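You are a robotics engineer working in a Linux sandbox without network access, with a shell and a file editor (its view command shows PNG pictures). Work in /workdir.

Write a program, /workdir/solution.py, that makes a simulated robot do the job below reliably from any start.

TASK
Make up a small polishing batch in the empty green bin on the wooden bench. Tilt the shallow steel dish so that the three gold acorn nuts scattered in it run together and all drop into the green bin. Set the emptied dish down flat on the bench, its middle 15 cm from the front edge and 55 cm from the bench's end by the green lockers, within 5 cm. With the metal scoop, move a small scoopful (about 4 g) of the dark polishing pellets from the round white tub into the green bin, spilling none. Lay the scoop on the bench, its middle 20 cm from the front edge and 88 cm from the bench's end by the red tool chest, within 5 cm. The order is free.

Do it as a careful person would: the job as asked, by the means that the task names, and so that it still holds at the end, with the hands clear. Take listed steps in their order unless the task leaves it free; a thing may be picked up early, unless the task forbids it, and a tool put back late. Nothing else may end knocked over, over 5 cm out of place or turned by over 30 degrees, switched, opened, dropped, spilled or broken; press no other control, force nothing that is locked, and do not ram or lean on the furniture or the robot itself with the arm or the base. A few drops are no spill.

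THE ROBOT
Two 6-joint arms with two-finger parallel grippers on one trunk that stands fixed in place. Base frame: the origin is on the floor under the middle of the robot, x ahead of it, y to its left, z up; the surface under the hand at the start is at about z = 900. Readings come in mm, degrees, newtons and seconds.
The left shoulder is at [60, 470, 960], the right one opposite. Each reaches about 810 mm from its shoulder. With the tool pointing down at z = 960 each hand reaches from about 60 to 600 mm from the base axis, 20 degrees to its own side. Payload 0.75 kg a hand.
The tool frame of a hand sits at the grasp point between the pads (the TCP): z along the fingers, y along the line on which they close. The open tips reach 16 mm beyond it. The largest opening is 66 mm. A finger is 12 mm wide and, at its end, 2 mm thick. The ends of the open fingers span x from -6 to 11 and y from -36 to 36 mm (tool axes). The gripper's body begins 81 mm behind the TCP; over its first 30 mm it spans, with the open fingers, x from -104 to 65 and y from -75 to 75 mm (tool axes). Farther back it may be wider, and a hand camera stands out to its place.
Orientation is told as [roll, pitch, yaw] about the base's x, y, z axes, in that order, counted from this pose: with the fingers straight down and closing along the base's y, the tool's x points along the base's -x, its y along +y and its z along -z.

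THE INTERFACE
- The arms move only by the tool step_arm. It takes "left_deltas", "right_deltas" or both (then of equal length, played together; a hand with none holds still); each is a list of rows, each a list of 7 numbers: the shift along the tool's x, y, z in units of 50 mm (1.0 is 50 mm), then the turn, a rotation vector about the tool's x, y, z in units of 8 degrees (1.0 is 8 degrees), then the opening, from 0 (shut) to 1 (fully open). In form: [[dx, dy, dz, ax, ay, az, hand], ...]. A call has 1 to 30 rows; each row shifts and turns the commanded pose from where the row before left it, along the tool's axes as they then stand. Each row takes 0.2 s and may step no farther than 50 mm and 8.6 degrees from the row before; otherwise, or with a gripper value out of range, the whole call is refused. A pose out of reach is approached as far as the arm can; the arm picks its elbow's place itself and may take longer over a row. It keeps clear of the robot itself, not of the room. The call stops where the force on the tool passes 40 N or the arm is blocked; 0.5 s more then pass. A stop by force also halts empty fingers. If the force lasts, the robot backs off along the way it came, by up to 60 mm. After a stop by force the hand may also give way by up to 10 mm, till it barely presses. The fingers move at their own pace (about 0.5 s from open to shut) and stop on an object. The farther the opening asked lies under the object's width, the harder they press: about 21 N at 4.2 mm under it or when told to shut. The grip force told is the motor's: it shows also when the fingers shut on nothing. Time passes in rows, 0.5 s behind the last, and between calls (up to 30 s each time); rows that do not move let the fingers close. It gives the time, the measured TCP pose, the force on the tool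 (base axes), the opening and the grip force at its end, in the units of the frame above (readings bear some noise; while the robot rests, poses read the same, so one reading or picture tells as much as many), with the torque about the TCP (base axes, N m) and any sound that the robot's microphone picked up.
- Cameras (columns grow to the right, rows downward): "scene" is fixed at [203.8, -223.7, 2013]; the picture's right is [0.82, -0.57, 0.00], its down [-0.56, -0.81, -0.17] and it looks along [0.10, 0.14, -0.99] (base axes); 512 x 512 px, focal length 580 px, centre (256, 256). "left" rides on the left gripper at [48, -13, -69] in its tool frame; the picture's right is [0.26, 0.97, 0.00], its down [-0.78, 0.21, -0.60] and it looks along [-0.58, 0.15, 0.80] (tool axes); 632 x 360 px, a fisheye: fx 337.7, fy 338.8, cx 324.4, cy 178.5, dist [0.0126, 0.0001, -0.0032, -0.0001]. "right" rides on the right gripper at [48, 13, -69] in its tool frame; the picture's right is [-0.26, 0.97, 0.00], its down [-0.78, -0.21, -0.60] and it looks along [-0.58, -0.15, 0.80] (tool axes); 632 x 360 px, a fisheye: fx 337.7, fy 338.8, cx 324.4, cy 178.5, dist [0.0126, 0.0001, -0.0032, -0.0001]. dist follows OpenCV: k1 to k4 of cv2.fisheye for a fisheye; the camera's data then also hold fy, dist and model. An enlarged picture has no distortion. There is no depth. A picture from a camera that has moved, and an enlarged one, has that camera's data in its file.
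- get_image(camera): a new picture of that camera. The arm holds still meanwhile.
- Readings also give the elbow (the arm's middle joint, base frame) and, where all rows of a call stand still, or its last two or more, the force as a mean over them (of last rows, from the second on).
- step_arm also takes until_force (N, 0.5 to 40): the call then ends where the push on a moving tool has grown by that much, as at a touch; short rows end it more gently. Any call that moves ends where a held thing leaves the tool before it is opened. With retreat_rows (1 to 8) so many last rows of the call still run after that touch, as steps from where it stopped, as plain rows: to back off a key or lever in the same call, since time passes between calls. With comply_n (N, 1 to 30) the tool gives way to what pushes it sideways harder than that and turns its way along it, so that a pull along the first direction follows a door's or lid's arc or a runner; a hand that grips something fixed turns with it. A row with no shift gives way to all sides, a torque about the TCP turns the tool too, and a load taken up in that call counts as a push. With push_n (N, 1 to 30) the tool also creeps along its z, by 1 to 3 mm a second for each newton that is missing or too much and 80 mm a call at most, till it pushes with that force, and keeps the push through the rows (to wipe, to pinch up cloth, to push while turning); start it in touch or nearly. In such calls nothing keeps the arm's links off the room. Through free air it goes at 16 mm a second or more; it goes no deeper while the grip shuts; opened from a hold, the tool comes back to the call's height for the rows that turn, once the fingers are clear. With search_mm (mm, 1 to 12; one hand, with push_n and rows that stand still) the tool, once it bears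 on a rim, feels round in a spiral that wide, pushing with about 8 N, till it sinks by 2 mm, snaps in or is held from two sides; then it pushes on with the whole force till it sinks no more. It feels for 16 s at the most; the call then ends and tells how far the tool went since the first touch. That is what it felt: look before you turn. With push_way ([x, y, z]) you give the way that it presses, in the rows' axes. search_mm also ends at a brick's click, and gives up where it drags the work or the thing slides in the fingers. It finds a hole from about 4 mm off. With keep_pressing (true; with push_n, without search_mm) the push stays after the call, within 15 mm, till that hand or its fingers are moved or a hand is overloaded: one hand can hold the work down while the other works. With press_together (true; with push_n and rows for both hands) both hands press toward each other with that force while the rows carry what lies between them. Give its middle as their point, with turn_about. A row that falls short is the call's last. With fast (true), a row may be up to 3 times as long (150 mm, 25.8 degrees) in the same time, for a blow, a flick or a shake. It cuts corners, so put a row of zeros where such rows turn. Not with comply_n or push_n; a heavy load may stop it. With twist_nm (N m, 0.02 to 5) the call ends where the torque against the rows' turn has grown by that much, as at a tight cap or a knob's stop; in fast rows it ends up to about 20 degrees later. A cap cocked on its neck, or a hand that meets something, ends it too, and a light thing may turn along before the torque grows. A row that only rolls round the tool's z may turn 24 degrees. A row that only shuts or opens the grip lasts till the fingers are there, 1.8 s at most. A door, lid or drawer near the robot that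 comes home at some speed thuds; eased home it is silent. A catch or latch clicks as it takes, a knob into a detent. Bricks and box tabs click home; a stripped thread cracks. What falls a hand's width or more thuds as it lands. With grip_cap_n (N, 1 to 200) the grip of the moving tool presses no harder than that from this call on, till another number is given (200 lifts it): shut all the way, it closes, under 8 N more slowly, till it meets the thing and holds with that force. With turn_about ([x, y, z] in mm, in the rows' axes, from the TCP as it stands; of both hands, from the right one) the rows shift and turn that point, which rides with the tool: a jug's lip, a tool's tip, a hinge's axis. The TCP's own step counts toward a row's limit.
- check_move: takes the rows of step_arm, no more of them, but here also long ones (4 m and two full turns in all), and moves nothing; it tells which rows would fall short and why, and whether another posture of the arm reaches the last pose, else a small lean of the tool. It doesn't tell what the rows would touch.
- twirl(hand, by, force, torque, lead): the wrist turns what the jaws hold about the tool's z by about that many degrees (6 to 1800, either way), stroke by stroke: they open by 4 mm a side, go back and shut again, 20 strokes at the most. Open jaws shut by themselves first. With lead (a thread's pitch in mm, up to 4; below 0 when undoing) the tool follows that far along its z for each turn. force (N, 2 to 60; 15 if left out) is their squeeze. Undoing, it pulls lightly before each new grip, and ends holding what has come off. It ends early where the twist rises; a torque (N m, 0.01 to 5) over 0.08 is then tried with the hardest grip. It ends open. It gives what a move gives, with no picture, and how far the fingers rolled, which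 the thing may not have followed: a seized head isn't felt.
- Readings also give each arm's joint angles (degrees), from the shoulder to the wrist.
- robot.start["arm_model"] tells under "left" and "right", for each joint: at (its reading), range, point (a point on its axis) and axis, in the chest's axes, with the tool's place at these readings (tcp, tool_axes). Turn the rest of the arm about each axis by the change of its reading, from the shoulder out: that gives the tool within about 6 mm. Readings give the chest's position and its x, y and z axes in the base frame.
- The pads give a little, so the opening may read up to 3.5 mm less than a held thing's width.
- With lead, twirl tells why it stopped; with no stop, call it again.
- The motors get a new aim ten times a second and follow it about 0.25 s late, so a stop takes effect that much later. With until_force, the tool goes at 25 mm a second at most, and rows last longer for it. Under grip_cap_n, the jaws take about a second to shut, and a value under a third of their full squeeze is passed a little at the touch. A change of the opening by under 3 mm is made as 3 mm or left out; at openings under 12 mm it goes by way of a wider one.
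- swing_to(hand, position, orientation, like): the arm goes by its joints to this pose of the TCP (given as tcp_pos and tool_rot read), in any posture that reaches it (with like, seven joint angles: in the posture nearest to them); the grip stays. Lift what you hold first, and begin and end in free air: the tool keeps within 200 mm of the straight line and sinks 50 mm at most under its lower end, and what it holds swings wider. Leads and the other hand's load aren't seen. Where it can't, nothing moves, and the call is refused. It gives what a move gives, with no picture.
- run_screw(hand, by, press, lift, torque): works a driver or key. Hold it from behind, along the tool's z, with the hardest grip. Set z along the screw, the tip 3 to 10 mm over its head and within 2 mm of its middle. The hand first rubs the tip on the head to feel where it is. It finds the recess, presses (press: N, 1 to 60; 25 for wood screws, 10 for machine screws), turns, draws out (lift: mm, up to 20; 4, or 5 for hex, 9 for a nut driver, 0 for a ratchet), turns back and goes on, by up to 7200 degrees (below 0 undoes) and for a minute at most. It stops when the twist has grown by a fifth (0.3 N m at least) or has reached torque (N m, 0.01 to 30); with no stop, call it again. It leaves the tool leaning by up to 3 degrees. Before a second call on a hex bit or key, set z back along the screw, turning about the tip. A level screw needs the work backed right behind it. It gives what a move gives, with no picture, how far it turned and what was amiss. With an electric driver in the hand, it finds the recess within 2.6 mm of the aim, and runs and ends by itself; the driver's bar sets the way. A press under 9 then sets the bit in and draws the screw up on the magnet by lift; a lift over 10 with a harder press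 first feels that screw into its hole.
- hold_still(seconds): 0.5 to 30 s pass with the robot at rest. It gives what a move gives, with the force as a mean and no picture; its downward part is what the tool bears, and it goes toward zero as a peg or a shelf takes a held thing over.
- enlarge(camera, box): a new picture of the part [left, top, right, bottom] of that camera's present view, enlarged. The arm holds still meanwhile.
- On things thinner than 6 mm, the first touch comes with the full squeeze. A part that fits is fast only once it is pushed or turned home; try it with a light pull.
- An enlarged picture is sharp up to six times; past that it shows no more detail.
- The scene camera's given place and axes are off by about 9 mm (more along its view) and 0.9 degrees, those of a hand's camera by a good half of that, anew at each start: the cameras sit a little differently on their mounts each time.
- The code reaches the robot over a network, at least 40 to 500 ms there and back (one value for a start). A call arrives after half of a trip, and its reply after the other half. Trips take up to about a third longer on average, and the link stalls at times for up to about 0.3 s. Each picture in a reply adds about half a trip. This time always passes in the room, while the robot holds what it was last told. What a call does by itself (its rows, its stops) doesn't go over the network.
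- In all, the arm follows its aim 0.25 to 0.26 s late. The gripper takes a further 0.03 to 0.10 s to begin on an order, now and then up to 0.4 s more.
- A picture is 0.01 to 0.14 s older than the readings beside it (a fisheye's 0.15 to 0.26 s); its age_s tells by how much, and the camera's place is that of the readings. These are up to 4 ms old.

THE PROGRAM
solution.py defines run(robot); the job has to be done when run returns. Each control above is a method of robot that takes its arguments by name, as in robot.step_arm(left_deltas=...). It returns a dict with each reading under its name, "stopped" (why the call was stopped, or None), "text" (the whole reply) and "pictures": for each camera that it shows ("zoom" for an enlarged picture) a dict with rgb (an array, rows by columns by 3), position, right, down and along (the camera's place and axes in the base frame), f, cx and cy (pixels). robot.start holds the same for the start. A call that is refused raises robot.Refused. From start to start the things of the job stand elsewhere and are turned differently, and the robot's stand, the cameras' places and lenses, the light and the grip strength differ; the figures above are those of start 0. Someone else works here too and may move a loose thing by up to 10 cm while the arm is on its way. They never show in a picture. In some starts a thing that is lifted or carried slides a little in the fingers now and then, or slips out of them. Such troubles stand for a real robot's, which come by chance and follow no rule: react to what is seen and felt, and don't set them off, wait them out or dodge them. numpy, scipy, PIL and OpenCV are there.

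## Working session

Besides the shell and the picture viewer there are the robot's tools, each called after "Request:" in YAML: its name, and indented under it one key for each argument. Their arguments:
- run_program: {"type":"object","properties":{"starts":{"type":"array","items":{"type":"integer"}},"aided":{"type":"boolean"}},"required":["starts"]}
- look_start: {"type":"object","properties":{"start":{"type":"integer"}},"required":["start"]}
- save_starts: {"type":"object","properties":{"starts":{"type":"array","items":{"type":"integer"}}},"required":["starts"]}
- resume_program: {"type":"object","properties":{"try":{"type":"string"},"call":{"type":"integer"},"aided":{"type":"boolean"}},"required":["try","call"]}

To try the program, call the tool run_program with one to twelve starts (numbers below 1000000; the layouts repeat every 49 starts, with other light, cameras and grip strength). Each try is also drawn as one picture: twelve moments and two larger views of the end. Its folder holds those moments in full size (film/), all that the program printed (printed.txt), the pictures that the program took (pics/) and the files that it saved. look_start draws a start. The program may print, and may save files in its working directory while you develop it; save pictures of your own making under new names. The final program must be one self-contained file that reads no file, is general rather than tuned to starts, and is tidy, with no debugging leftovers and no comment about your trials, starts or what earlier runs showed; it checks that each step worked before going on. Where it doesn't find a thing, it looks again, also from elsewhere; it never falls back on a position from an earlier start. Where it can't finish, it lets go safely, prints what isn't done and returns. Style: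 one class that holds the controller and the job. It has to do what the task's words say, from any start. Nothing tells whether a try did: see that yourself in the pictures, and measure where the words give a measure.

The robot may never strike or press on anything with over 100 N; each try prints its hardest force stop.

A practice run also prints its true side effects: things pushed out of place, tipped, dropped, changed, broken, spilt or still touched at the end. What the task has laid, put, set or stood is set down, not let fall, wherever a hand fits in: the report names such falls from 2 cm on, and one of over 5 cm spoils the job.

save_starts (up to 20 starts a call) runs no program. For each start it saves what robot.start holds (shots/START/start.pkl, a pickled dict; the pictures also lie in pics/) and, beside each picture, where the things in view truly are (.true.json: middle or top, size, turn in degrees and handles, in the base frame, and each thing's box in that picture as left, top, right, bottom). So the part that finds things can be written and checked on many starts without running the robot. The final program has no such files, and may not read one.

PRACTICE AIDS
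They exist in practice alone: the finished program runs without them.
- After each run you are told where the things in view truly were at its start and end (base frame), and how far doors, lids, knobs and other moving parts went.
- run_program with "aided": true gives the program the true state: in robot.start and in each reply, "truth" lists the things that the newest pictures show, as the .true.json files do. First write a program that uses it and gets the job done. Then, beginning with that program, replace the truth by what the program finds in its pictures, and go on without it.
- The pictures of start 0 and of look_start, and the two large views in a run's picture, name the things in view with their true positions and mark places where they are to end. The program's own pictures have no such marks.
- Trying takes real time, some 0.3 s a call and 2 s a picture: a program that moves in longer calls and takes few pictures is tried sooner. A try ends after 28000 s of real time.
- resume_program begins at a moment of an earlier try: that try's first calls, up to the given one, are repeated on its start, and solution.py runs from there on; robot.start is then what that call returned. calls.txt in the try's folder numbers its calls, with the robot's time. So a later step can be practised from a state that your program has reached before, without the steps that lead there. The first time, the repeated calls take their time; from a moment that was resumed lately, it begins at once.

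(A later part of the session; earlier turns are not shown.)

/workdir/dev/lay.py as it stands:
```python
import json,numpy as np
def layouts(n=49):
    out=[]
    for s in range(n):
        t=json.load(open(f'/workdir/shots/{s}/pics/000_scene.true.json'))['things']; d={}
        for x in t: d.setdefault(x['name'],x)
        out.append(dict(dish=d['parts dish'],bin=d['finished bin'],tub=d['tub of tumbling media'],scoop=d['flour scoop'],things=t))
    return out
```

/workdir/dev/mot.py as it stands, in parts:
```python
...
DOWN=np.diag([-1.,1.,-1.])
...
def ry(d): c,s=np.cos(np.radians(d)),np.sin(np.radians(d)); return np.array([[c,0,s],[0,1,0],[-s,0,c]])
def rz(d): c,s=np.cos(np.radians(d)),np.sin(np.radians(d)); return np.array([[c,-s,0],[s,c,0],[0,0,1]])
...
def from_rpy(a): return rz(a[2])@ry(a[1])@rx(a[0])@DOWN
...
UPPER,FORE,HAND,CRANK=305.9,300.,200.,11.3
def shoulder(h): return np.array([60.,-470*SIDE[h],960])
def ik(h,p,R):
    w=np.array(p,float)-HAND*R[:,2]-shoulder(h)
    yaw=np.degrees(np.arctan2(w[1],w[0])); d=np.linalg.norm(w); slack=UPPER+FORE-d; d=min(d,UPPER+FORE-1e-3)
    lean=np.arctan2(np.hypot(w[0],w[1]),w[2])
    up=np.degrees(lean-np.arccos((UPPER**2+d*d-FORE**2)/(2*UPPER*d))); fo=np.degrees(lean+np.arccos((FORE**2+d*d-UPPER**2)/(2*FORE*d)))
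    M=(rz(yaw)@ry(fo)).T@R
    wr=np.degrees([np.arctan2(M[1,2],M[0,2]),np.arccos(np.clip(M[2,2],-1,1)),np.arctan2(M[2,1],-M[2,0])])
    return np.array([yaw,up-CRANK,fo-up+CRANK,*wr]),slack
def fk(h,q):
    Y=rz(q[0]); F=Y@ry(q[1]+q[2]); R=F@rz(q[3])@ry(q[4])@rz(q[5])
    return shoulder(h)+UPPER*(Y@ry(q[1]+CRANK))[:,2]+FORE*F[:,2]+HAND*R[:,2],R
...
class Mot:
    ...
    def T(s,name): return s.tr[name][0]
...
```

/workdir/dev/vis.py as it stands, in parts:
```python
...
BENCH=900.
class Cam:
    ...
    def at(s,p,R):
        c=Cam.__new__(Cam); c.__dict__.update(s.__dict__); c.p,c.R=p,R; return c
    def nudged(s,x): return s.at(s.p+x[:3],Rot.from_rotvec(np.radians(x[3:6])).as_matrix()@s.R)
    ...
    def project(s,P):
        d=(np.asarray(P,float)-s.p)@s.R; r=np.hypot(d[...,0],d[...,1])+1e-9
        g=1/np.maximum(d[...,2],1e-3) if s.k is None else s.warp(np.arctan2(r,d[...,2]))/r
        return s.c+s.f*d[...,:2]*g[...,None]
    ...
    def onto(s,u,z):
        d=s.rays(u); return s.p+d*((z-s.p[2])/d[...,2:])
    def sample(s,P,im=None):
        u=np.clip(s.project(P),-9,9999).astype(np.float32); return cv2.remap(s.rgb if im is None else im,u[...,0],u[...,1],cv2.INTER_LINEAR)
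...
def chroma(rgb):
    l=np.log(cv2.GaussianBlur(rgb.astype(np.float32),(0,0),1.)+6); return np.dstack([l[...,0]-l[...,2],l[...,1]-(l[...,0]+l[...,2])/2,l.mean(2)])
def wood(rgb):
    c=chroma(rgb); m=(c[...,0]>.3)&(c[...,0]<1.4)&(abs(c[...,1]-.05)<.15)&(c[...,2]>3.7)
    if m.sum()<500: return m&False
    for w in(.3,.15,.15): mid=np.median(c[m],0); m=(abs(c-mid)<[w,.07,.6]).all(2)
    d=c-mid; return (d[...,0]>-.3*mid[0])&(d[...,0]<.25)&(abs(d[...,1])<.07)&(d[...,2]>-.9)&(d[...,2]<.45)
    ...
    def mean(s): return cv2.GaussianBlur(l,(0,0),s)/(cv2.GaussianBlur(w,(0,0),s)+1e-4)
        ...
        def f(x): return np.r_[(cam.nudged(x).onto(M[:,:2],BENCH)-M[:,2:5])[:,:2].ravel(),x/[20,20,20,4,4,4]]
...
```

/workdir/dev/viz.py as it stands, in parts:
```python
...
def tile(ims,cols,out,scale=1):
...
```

View /workdir/dev/m.png

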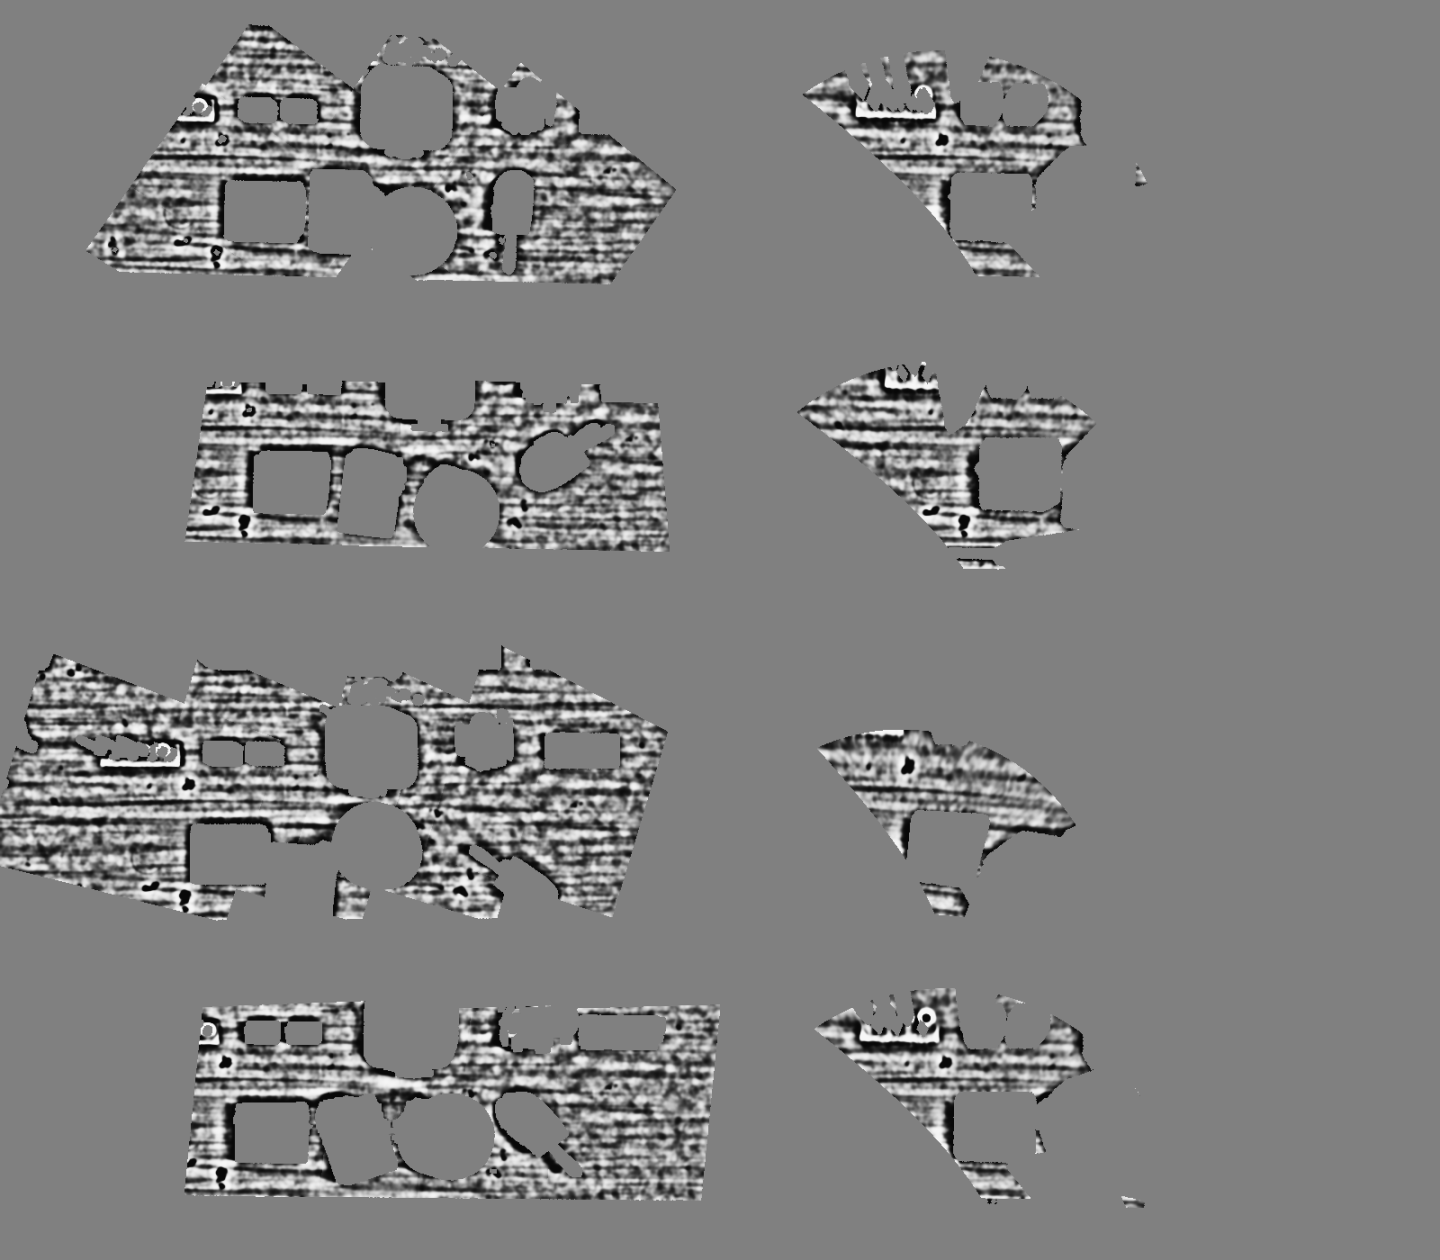

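```bash
cd /workdir/dev; cat > r3.py <<'E'
from vis import *
np.set_printoptions(precision=2)
out=pickle.load(open('cal.pkl','rb'))
def frames(h,q):
    Y=rz(q[0]); F=Y@ry(q[1]+q[2]); G=F@rz(q[3]); R=G@ry(q[4])@rz(q[5]); s=shoulder(h); e=s+UPPER*(Y@ry(q[1]+CRANK))[:,2]; w=e+FORE*F[:,2]
    return [s,s,e,w,w,w],[Y[:,2],Y[:,1],Y[:,1],F[:,2],G[:,1],R[:,2]],R
def grav(h,q):
    o,a,R=frames(h,q); ms=[((o[1]+o[2])/2,1.3,1),((o[2]+o[3])/2,1.3,2),(o[3]+70*R[:,2],1.2,5)]
    return np.array([sum(np.cross(c-o[j],[0,0,-9.81e-3*m])@a[j] for c,m,k in ms if k>=j) for j in range(6)])
def fit(n,flex=0,back=0,base=0,show=False):
    D=pickle.load(open(f'../runs/014_start{n}/log.pkl','rb')); sc=Cam(D['pics'][0]['pic']); V=[]
    for h,now,c,x,M in out[n]:
        if len(M)<10: continue
        p,R=np.array(now[h+'_tcp_pos']),from_rpy(now[h+'_tool_rot']); q=ik(h,p,R)[0]
        l=[l for l in D['log'] if l['rep']['clock']==now['clock']][0]
        V.append((h,q,R.T@(c.p-p),R.T@c.R,c,M[:,:2],sc.project(M[:,2:5]),grav(h,q),np.sign(l['lead']),x))
    N=30
    def cam(v,x):
        h,q,cp,cR,c,u,us,g,sg,_=v; y=x[6:6+N] if h=='left' else x[6+N:]
        p,R=fk(h,q+y[:6]+flex*y[12:18]*g+back*y[18:24]*sg); B=Rot.from_rotvec(np.radians(y[27:30]*base)).as_matrix(); p=shoulder(h)+y[24:27]*base+B@(p-shoulder(h)); R=B@R
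        return c.at(p+R@(cp+y[6:9]),R@Rot.from_rotvec(np.radians(y[9:12])).as_matrix()@cR)
    pr=np.r_[[6,6,9,.6,.6,.6],np.tile(np.r_[[2]*6,[4]*3,[.6]*3,[.3,.3,.3,1,1,1],[.5]*6,[3]*3,[.5]*3],2)]
    def res(x):
        s=sc.nudged(x[:6]); return [(cam(v,x).onto(v[5],BENCH)-s.onto(v[6],BENCH))[:,:2] for v in V]
    r=least_squares(lambda x:np.r_[np.concatenate(res(x)).ravel()/2,x/pr],np.zeros(6+2*N),x_scale=pr,loss='soft_l1',f_scale=2); x=r.x
    e=[np.sqrt((d**2).sum(1).mean()) for d in res(x)]
    print(n,'flex',flex,'back',back,'base',base,'rms',np.sqrt(np.mean(np.square(e))).round(2))
    if show:
        print('  scene',x[:6]); print('  ',np.round(e,1))
        for y in(x[6:6+N],x[6+N:]): print('  off',y[:6],'cam',y[6:12],'flex',y[12:18]*flex,'back',y[18:24]*back,'base',y[24:]*base)
if __name__=='__main__':
  for n in(0,28,46):
    fit(n,show=True); fit(n,1); fit(n,1,1,show=True); fit(n,1,1,1)
E
time python3 r3.py
```

```text
0 flex 0 back 0 base 0 rms 1.32
  scene [  3.93   7.61 -19.51  -0.58  -0.16   1.1 ]
   [1.5 1.5 2.  1.7 1.4 1.1 1.  1.4 1.5 1.1 1.4 2.  1.2 1.6 1.9 1.2 1.4 0.8 1.4 0.9 1.4 1.2 0.9 0.8 0.8 1.  1.2 1.2 1.3 0.9 1.  1. ]
  off [ 0.73 -0.01  0.07 -2.86 -0.67  0.16] cam [  4.5   -5.89 -10.28   0.14  -0.22   0.01] flex [ 0.  0. -0.  0.  0. -0.] back [ 0.  0.  0.  0. -0.  0.] base [-0.  0. -0. -0.  0. -0.]
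  off [-0.88 -0.1   0.32  1.36  0.61 -0.41] cam [ 6.12  5.14 -9.28  0.36  0.11 -0.1 ] flex [0. 0. 0. 0. 0. 0.] back [0. 0. 0. 0. 0. 0.] base [0. 0. 0. 0. 0. 0.]
0 flex 1 back 0 base 0 rms 1.19
0 flex 1 back 1 base 0 rms 1.14
  scene [  4.04   7.95 -20.23  -0.59  -0.11   1.12]
   [1.3 1.2 1.1 1.4 1.  0.9 1.2 1.1 1.3 1.3 1.2 1.6 1.  1.3 2.1 1.  0.9 0.8 1.2 0.7 0.9 1.  1.  0.6 0.7 1.  1.2 1.1 1.4 1.  1.  1. ]
  off [ 0.63 -0.77  0.21 -2.87 -0.86  0.06] cam [ 4.55 -6.36 -9.6   0.06 -0.22  0.04] flex [0.   0.05 0.06 0.16 0.4  0.  ] back [-0.04 -0.01 -0.03 -0.02 -0.02 -0.06] base [-0. -0. -0.  0. -0.  0.]
  off [-0.89 -0.55 -0.51  1.42  0.69 -0.43] cam [ 5.47  4.87 -8.51  0.31  0.22 -0.11] flex [ 0.    0.03  0.18  0.22 -0.05 -0.  ] back [ 0.01 -0.05 -0.06 -0.01 -0.04 -0.04] base [0. 0. 0. 0. 0. 0.]
0 flex 1 back 1 base 1 rms 1.03
28 flex 0 back 0 base 0 rms 1.34
  scene [  0.57  -0.93 -12.65  -0.94  -1.08  -0.14]
   [2.2 1.4 2.  1.1 1.  1.2 1.3 0.9 1.7 1.4 2.1 0.7 0.9 1.4 1.1 0.8 1.6 1.9 1.2 1.6 1.  1.1 1.7 1.1 0.9 1.1 1.  1.3 0.9 1.2 0.9]
  off [ 1.88 -0.09 -0.01 -5.01  1.5   1.71] cam [-0.29 -0.27  1.68  0.06  0.52  0.15] flex [ 0.  0. -0. -0. -0.  0.] back [ 0. -0. -0. -0. -0.  0.] base [-0.  0.  0. -0.  0.  0.]
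  off [ 0.59  0.22  0.04 -2.14  0.63  0.91] cam [ 0.22  1.36 -6.33  0.04 -0.25  0.13] flex [0. 0. 0. 0. 0. 0.] back [0. 0. 0. 0. 0. 0.] base [0. 0. 0. 0. 0. 0.]
28 flex 1 back 0 base 0 rms 1.28
28 flex 1 back 1 base 0 rms 1.15
  scene [  0.97  -1.11 -14.84  -0.92  -1.05  -0.09]
   [1.5 1.2 1.2 0.9 1.  1.  1.6 0.9 1.6 1.2 1.7 0.7 0.9 1.4 0.9 0.7 1.2 1.3 1.  1.3 1.1 1.4 1.3 1.  0.8 1.2 0.9 1.1 1.1 1.  0.8]
  off [ 1.84 -0.34  0.86 -5.09  1.53  1.57] cam [ 0.12 -0.29  2.47  0.04  0.44  0.23] flex [-0.    0.01 -0.14  0.16 -0.2  -0.  ] back [-0.03  0.    0.04 -0.03 -0.04 -0.06] base [-0.  0.  0. -0.  0.  0.]
  off [ 0.57  0.15 -0.75 -2.07  0.73  0.95] cam [-0.39  1.02 -5.02  0.02 -0.17  0.04] flex [-0.   -0.01  0.15  0.14  0.14 -0.  ] back [-0.04 -0.02 -0.09 -0.04 -0.02 -0.05] base [0. 0. 0. 0. 0. 0.]
28 flex 1 back 1 base 1 rms 1.09
46 flex 0 back 0 base 0 rms 1.99
  scene [-0.86 -2.54 -0.9   0.17 -0.13 -0.17]
   [2.4 1.2 4.4 2.2 3.3 1.6 2.  2.6 2.8 1.3 1.2 2.2 1.6 2.6 1.8 1.4 1.3 1.5 1.1 3.3 1.2 1.5 1.  1.  0.9 1.4 2.3 1.4 1.2 1.5 1.2]
  off [-0.92  0.57 -0.53  2.   -3.16 -2.12] cam [  3.59   7.36 -10.98   0.43   0.34  -0.34] flex [-0. -0. -0. -0.  0.  0.] back [ 0. -0. -0.  0. -0. -0.] base [-0. -0.  0.  0.  0.  0.]
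  off [-1.14  0.02 -0.15  0.55  0.14 -3.91] cam [-1.2  -0.82 -1.02  0.3   0.33 -0.12] flex [0. 0. 0. 0. 0. 0.] back [0. 0. 0. 0. 0. 0.] base [0. 0. 0. 0. 0. 0.]
46 flex 1 back 0 base 0 rms 1.82
46 flex 1 back 1 base 0 rms 1.44
  scene [ 0.46 -3.77 -2.84  0.2  -0.05 -0.14]
   [1.2 1.7 1.5 2.2 1.6 1.7 1.5 2.2 1.4 1.2 1.5 1.1 1.7 2.  1.8 1.4 0.7 0.8 0.7 1.5 1.2 1.3 1.  0.9 0.6 1.1 1.5 1.7 1.3 1.5 1.2]
  off [-0.96  0.   -2.2   1.95 -3.08 -2.27] cam [ 4.46  6.05 -7.5   0.23  0.18 -0.25] flex [-0.    0.04  0.32  0.24  0.39  0.  ] back [-0.14 -0.02 -0.08 -0.12 -0.07 -0.17] base [ 0. -0.  0. -0.  0. -0.]
  off [-1.19  0.03 -0.28  0.68  0.11 -3.85] cam [-1.51 -1.2  -1.31  0.27  0.32 -0.21] flex [-0.    0.    0.04 -0.3  -0.4  -0.  ] back [-0.07 -0.08 -0.12 -0.05 -0.05 -0.08] base [0. 0. 0. 0. 0. 0.]
46 flex 1 back 1 base 1 rms 1.37
real	0m45.035s
user	0m59.785s
sys	0m0.199s
```

```bash
cd /workdir/dev; python3 - <<'E'
import re
s=open('r3.py').read()
s=s.replace("    if show:\n","    if ret: return [cam(v,x) for v in V]+[Cam(p['pic']).nudged(x[:6]) for p in D['pics'] if p['tag']=='map']\n    if show:\n").replace("show=False)","show=False,ret=False)")
open('r3.py','w').write(s)
E
cat > r4.py <<'E'
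from r3 import *
from lay import layouts
from viz import tile
import os
L=layouts()
if not os.path.exists('cams.pkl'): pickle.dump({n:fit(n,ret=True) for n in(0,14,28,46)},open('cams.pkl','wb'))
C=pickle.load(open('cams.pkl','rb'))
ims=[]
for n in(14,28,46,0):
    t=L[n]['scoop']; S=rz(t['yaw']+180); o=np.array([*t['centre'][:2],900.])
    U,V,W=np.arange(-120,121,1.),np.arange(-45,46,1.),np.arange(0,51,1.)
    G=np.stack(np.meshgrid(U,V,W,indexing='ij'),-1); P=(G@S.T+o).reshape(len(U),-1,3)
    a=np.zeros(P.shape[:2]); best=[]
    for c in C[n]:
        w=wood(c.rgb).astype(np.float32); a+=c.sample(P,w)
        u=c.project(o+[0,0,20]); H,Wd=c.rgb.shape[:2]
        if c.k is not None and 40<u[0]<Wd-40 and 30<u[1]<H-30 and c.rgb[int(u[1]),int(u[0])].mean()>50: best.append(c)
    occ=(a<1.5).reshape(G.shape[:3]); print(n,len(best))
    top=np.clip(occ[:,:,15:40].sum(2).T*40,0,255); side=np.clip(occ.sum(1).T[::-1]*20,0,255); fr=np.clip(occ[110:150].sum(0).T[::-1]*8,0,255)
    im=np.zeros((142,335),np.uint8); im[:91,:241]=top; im[91:,:241]=side; im[91:,244:]=fr
    im=np.dstack([cv2.resize(im,None,fx=2,fy=2,interpolation=cv2.INTER_NEAREST)]*3); im[:,::40,0]=200; ims.append(im)
tile(ims,2,'m.png')
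E
time python3 r4.py; ls ../runs/005_start0/pics ../runs/011_start0/pics | head -70 | tr '\n' ' '
```

```text
0 flex 0 back 0 base 0 rms 1.32
14 flex 0 back 0 base 0 rms 2.58
28 flex 0 back 0 base 0 rms 1.34
46 flex 0 back 0 base 0 rms 1.99
14 7
28 12
46 12
0 14
../runs/005_start0/pics: 000_left.json 000_left.png 000_right.json 000_right.png 000_scene.json 000_scene.png 001_zoom.json 001_zoom.png 002_zoom.json 002_zoom.png 003_zoom.json 003_zoom.png 004_zoom.json 004_zoom.png 011_right.json 011_right.png 015_right.json 015_right.png 016_zoom.json 016_zoom.png 018_right.json 018_right.png 022_right.json 022_right.png 023_zoom.json 023_zoom.png 025_right.json 025_right.png 028_right.json 028_right.png 032_left.json 032_left.png 034_left.json 034_left.png  ../runs/011_start0/pics: 020_scene.json 020_scene.png 021_zoom.json 021_zoom.png 026_zoom.json 026_zoom.png 035_zoom.json 035_zoom.png 040_zoom.json 040_zoom.png 050_zoom.json 050_zoom.png 055_zoom.json 055_zoom.png 063_zoom.json 063_zoom.png 068_zoom.json 068_zoom.png 
real	0m23.161s
user	0m27.181s
sys	0m0.783s
```

View /workdir/dev/m.png

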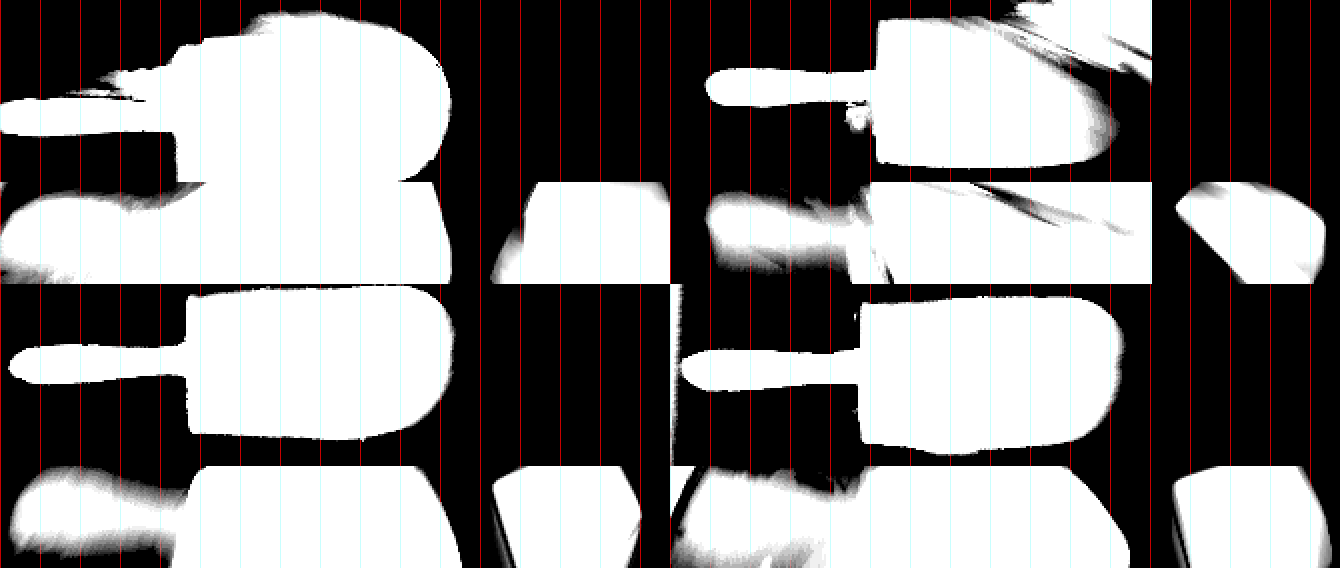

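```bash
cd /workdir/dev; cat > s4.py <<'E'
from vis import *
import itertools
st=pickle.load(open('../shots/28/start.pkl','rb')); h='right'; c0=Cam(st['pictures'][h]); p0,R0=np.array(st[h+'_tcp_pos']),from_rpy(st[h+'_tool_rot'])
cp,cR=R0.T@(c0.p-p0),R0.T@c0.R
free=cv2.erode((cv2.GaussianBlur(c0.rgb,(0,0),3).mean(2)>62).astype(np.uint8),np.ones((25,25)),borderValue=0); free[230:]=0
rng=np.random.default_rng(0)
G=np.array([[x,y,900.] for x in range(340,561,40) for y in range(-560,0,40) if y<-260 or x>480 or rng.random()<.3])
def cam(q,y):
    p,R=fk(h,q+y[:6]); return c0.at(p+R@(cp+y[6:9]),R@Rot.from_rotvec(np.radians(y[9:12])).as_matrix()@cR)
def info(q):
    c=cam(q,np.zeros(12)); u=c.project(G); d=G-c.p; r=np.linalg.norm(d,axis=1); ui=np.clip(u,0,[631,359]).astype(int)
    ok=(free[ui[:,1],ui[:,0]]>0)&(r*r/-d[:,2]/338<2.6)
    if ok.sum()<24: return None
    J=np.array([(cam(q,e*.01).onto(u[ok],900)-G[ok])[:,:2].ravel()/.01 for e in np.eye(12)]).T
    C=np.eye(len(J))*1.5**2+J[:,:6]@J[:,:6].T*.12**2
    return J.T@np.linalg.solve(C,J),ok.sum()
lo=np.array([-40,-70,25,-130,25,-140]); hi=np.array([60,45,140,130,118,140])
body=np.array([[x,y,z] for x in(-104,65) for y in(-75,75) for z in(-81,-200)]+[[0,0,16]],float)
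cand=[]
while len(cand)<500:
    T=np.array([rng.uniform(400,500),rng.uniform(-480,-250),900]); v=rz(rng.uniform(0,360))@ry(rng.uniform(0,50))@rz(rng.uniform(0,360))@DOWN
    R=v@ry(20); p=T-v[:,2]*rng.uniform(240,380)-R@[48,0,-69]; q,sl=ik(h,p,R); B=p+body@R.T
    if sl>30 and (q>lo).all() and (q<hi).all() and B[:,2].min()>1075 and p[0]>200 and B[:,1].max()<-110 and B[:,0].max()<640:
        q=np.round(q/5)*5; i=info(q)
        if i: cand.append((q,*i))
W=[]
def add(p,R,off):
    q=ik(h,p,R)[0]; f=lambda q:(lambda p,R:p+R@off)(*fk(h,q)); W.append(np.c_[np.array([(f(q+e*.01)-f(q))/.01 for e in np.eye(6)]).T,np.zeros((3,6))])
add([400,-400,921],rz(45)@ry(-45)@DOWN,np.zeros(3)); add([450,-400,921],DOWN,np.zeros(3)); add([400,-170,1040],rz(45)@ry(12)@DOWN,np.array([-80,0,115.]))
add([400,-270,926],ry(-40)@DOWN,np.zeros(3)); add(*fk(h,np.array([72,28,100,-135,92,58.])),np.array([100,-100,0.]))
P0=np.diag(1/np.array([1.2,.6,.6,3,2,2.5,5,5,7,.5,.5,.5])**2)
def cost(S):
    C=np.linalg.inv(P0+sum(cand[i][1] for i in S)); return [np.sqrt(np.trace(w@C@w.T)) for w in W]
def low(a,b): return min((lambda p,R:(p+body@R.T)[:,2].min())(*fk(h,a+(b-a)*t)) for t in np.linspace(0,1,12))
for n in(4,5,6,7):
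    S=list(range(n))
    for it in range(3):
        for k in range(n): S[k]=min(range(len(cand)),key=lambda i:np.sum(np.square(cost(S[:k]+[i]+S[k+1:]))))
    print(n,np.round(cost(S),2))
    if n==6:
        park=np.array([-35,-30,85,0,110,0.]); Q=[cand[i][0] for i in S]+[park]; Dm=np.array([[abs(a-b).max()+1000*(low(a,b)<1060) for a in Q] for b in Q])
        o=min(itertools.permutations(range(n)),key=lambda o:sum(Dm[a,b] for a,b in zip((n,)+o,o+(n,))))
        print([Dm[a,b] for a,b in zip((n,)+o,o+(n,))])
        for i in o: print(Q[i].astype(int).tolist(),cand[S[i]][2],fk(h,Q[i])[0])
for h,p,b,hd in(('right',[380,-830,1220],30,-80),('left',[380,560,1220],15,80)): print(ik(h,p,rz(hd)@ry(-b)@DOWN))
E
time python3 s4.py
```

```text
4 [1.4 1.3 1.6 1.4 1.9]
5 [1.3 1.2 1.5 1.3 1.8]
6 [1.1 1.  1.4 1.1 1.7]
[np.float64(115.0), np.float64(0.0), np.float64(225.0), np.float64(85.0), np.float64(65.0), np.float64(130.0), np.float64(35.0)]
[55, -15, 105, -50, 90, -115] 48 [ 346.3 -328.3 1136.7]
[55, -15, 105, -50, 90, -115] 48 [ 346.3 -328.3 1136.7]
[50, -5, 95, -20, 95, 110] 33 [ 315.4 -271.6 1076.8]
[-35, -40, 120, 40, 80, 115] 38 [ 303.8 -486.1 1137.9]
[-20, 25, 60, 55, 115, 95] 28 [ 491.2 -468.9 1121.7]
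[-15, -10, 100, 35, 95, -35] 38 [ 369.2 -434.5 1102.6]
7 [1.1 0.9 1.3 1.1 1.6]
(array([-40.8,  18.2,  37.9, -18.7,  99.2,  32.1]), np.float64(16.28402293864258))
(array([  7.2,  -0.9,  60.4,  15.9, 115.1, -65.4]), np.float64(54.87587026905385))
real	0m2.213s
user	0m2.347s
sys	0m0.064s
```

```bash
cd /workdir/dev; cat > r5.py <<'E'
from vis import *
from lay import layouts
import json
np.set_printoptions(precision=2)
C=pickle.load(open('cams.pkl','rb'))
for n in(0,28,46):
    for name,cs in(('left',C[n][:14]),('right',C[n][-18:-4]),('scene',C[n][-4:])):
        m=np.array([np.median(chroma(c.rgb)[wood(c.rgb)],0) for c in cs]); print(n,name,m.mean(0),m.std(0))
A=[]
for n in range(60):
    st=pickle.load(open(f'../shots/{n}/start.pkl','rb')); c=Cam(st['pictures']['scene']); ch=chroma(c.rgb); w=np.median(ch[wood(c.rgb)],0)
    th={t['name']:t for t in json.load(open(f'../shots/{n}/pics/000_scene.true.json'))['things']}
    def at(name,k):
        b=th[name]['box']; x=ch[b[1]:b[3],b[0]:b[2]].reshape(-1,3)-w; return x
    g=at('finished bin',0); g=g[g[:,1]>.2]; t=at('tub of tumbling media',0); t=t[t[:,2]>.3]; d=at('tarnished acorn nut',0); d=d[d[:,0]>.2]
    fr=th['main bench top']; dk=np.percentile(ch[...,2],5)-w[2]
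    A.append(np.r_[w,np.median(g,0) if len(g) else [np.nan]*3,np.median(t,0) if len(t) else [np.nan]*3,np.median(d,0) if len(d) else [np.nan]*3,dk])
A=np.array(A); print('wood, green, cream, gold, dark'); print(np.nanmin(A,0)); print(np.nanmedian(A,0)); print(np.nanmax(A,0))
from viz import tile
ims=[]
for n in(0,14,28,46):
    c=C[n][-3]; d=chroma(c.rgb); d-=np.median(d[wood(c.rgb)],0)
    ims+=[c.rgb]+[np.uint8(np.clip(128+k*d[...,i],0,255)) for i,k in((0,130),(1,500),(2,70))]
tile(ims[:4]+ims[8:],4,'m.png',.72)
E
python3 r5.py
```

```text
0 left [0.65 0.09 4.54] [0.03 0.01 0.09]
0 right [0.48 0.05 4.62] [0.03 0.01 0.11]
0 scene [0.51 0.06 4.53] [0.03 0.01 0.08]
28 left [0.61 0.06 4.89] [0.03 0.01 0.08]
28 right [0.61 0.04 4.82] [0.02 0.   0.1 ]
28 scene [0.64 0.06 4.52] [0.03 0.01 0.06]
46 left [0.54 0.06 4.76] [0.03 0.01 0.09]
46 right [0.51 0.05 4.55] [0.03 0.01 0.11]
46 scene [0.56 0.06 4.59] [0.04 0.01 0.06]Traceback (most recent call last):
  File "/workdir/dev/r5.py", line 16, in <module>
    fr=th['main bench top']; dk=np.percentile(ch[...,2],5)-w[2]
       ~~^^^^^^^^^^^^^^^^^^
KeyError: 'main bench top'
```

View /workdir/dev/m.png

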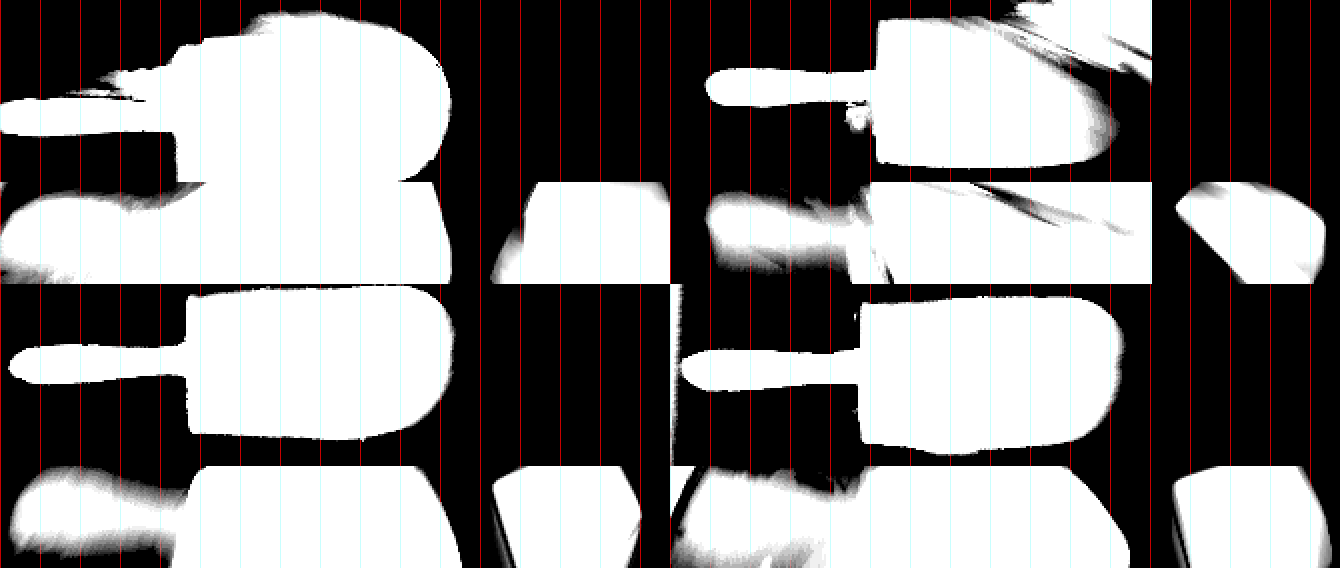

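```bash
cd /workdir/dev; sed -i "s/fr=th\['main bench top'\]; //; s/b=th\[name\]\['box'\]/b=th.get(name,{'box':[0,0,0,0]})['box']/" r5.py; python3 r5.py | tail -4
```

```text
wood, green, cream, gold, dark
[ 0.49  0.04  4.45 -0.8   0.49 -0.86 -0.5  -0.04  0.41  0.24  0.06 -0.95 -1.41]
[ 0.57  0.06  4.61 -0.71  0.61 -0.76 -0.45 -0.03  0.53  0.34  0.16 -0.57 -1.14]
[ 0.69  0.08  4.77 -0.64  0.73 -0.62 -0.4  -0.02  0.67  0.52  0.2  -0.32 -0.92]
```

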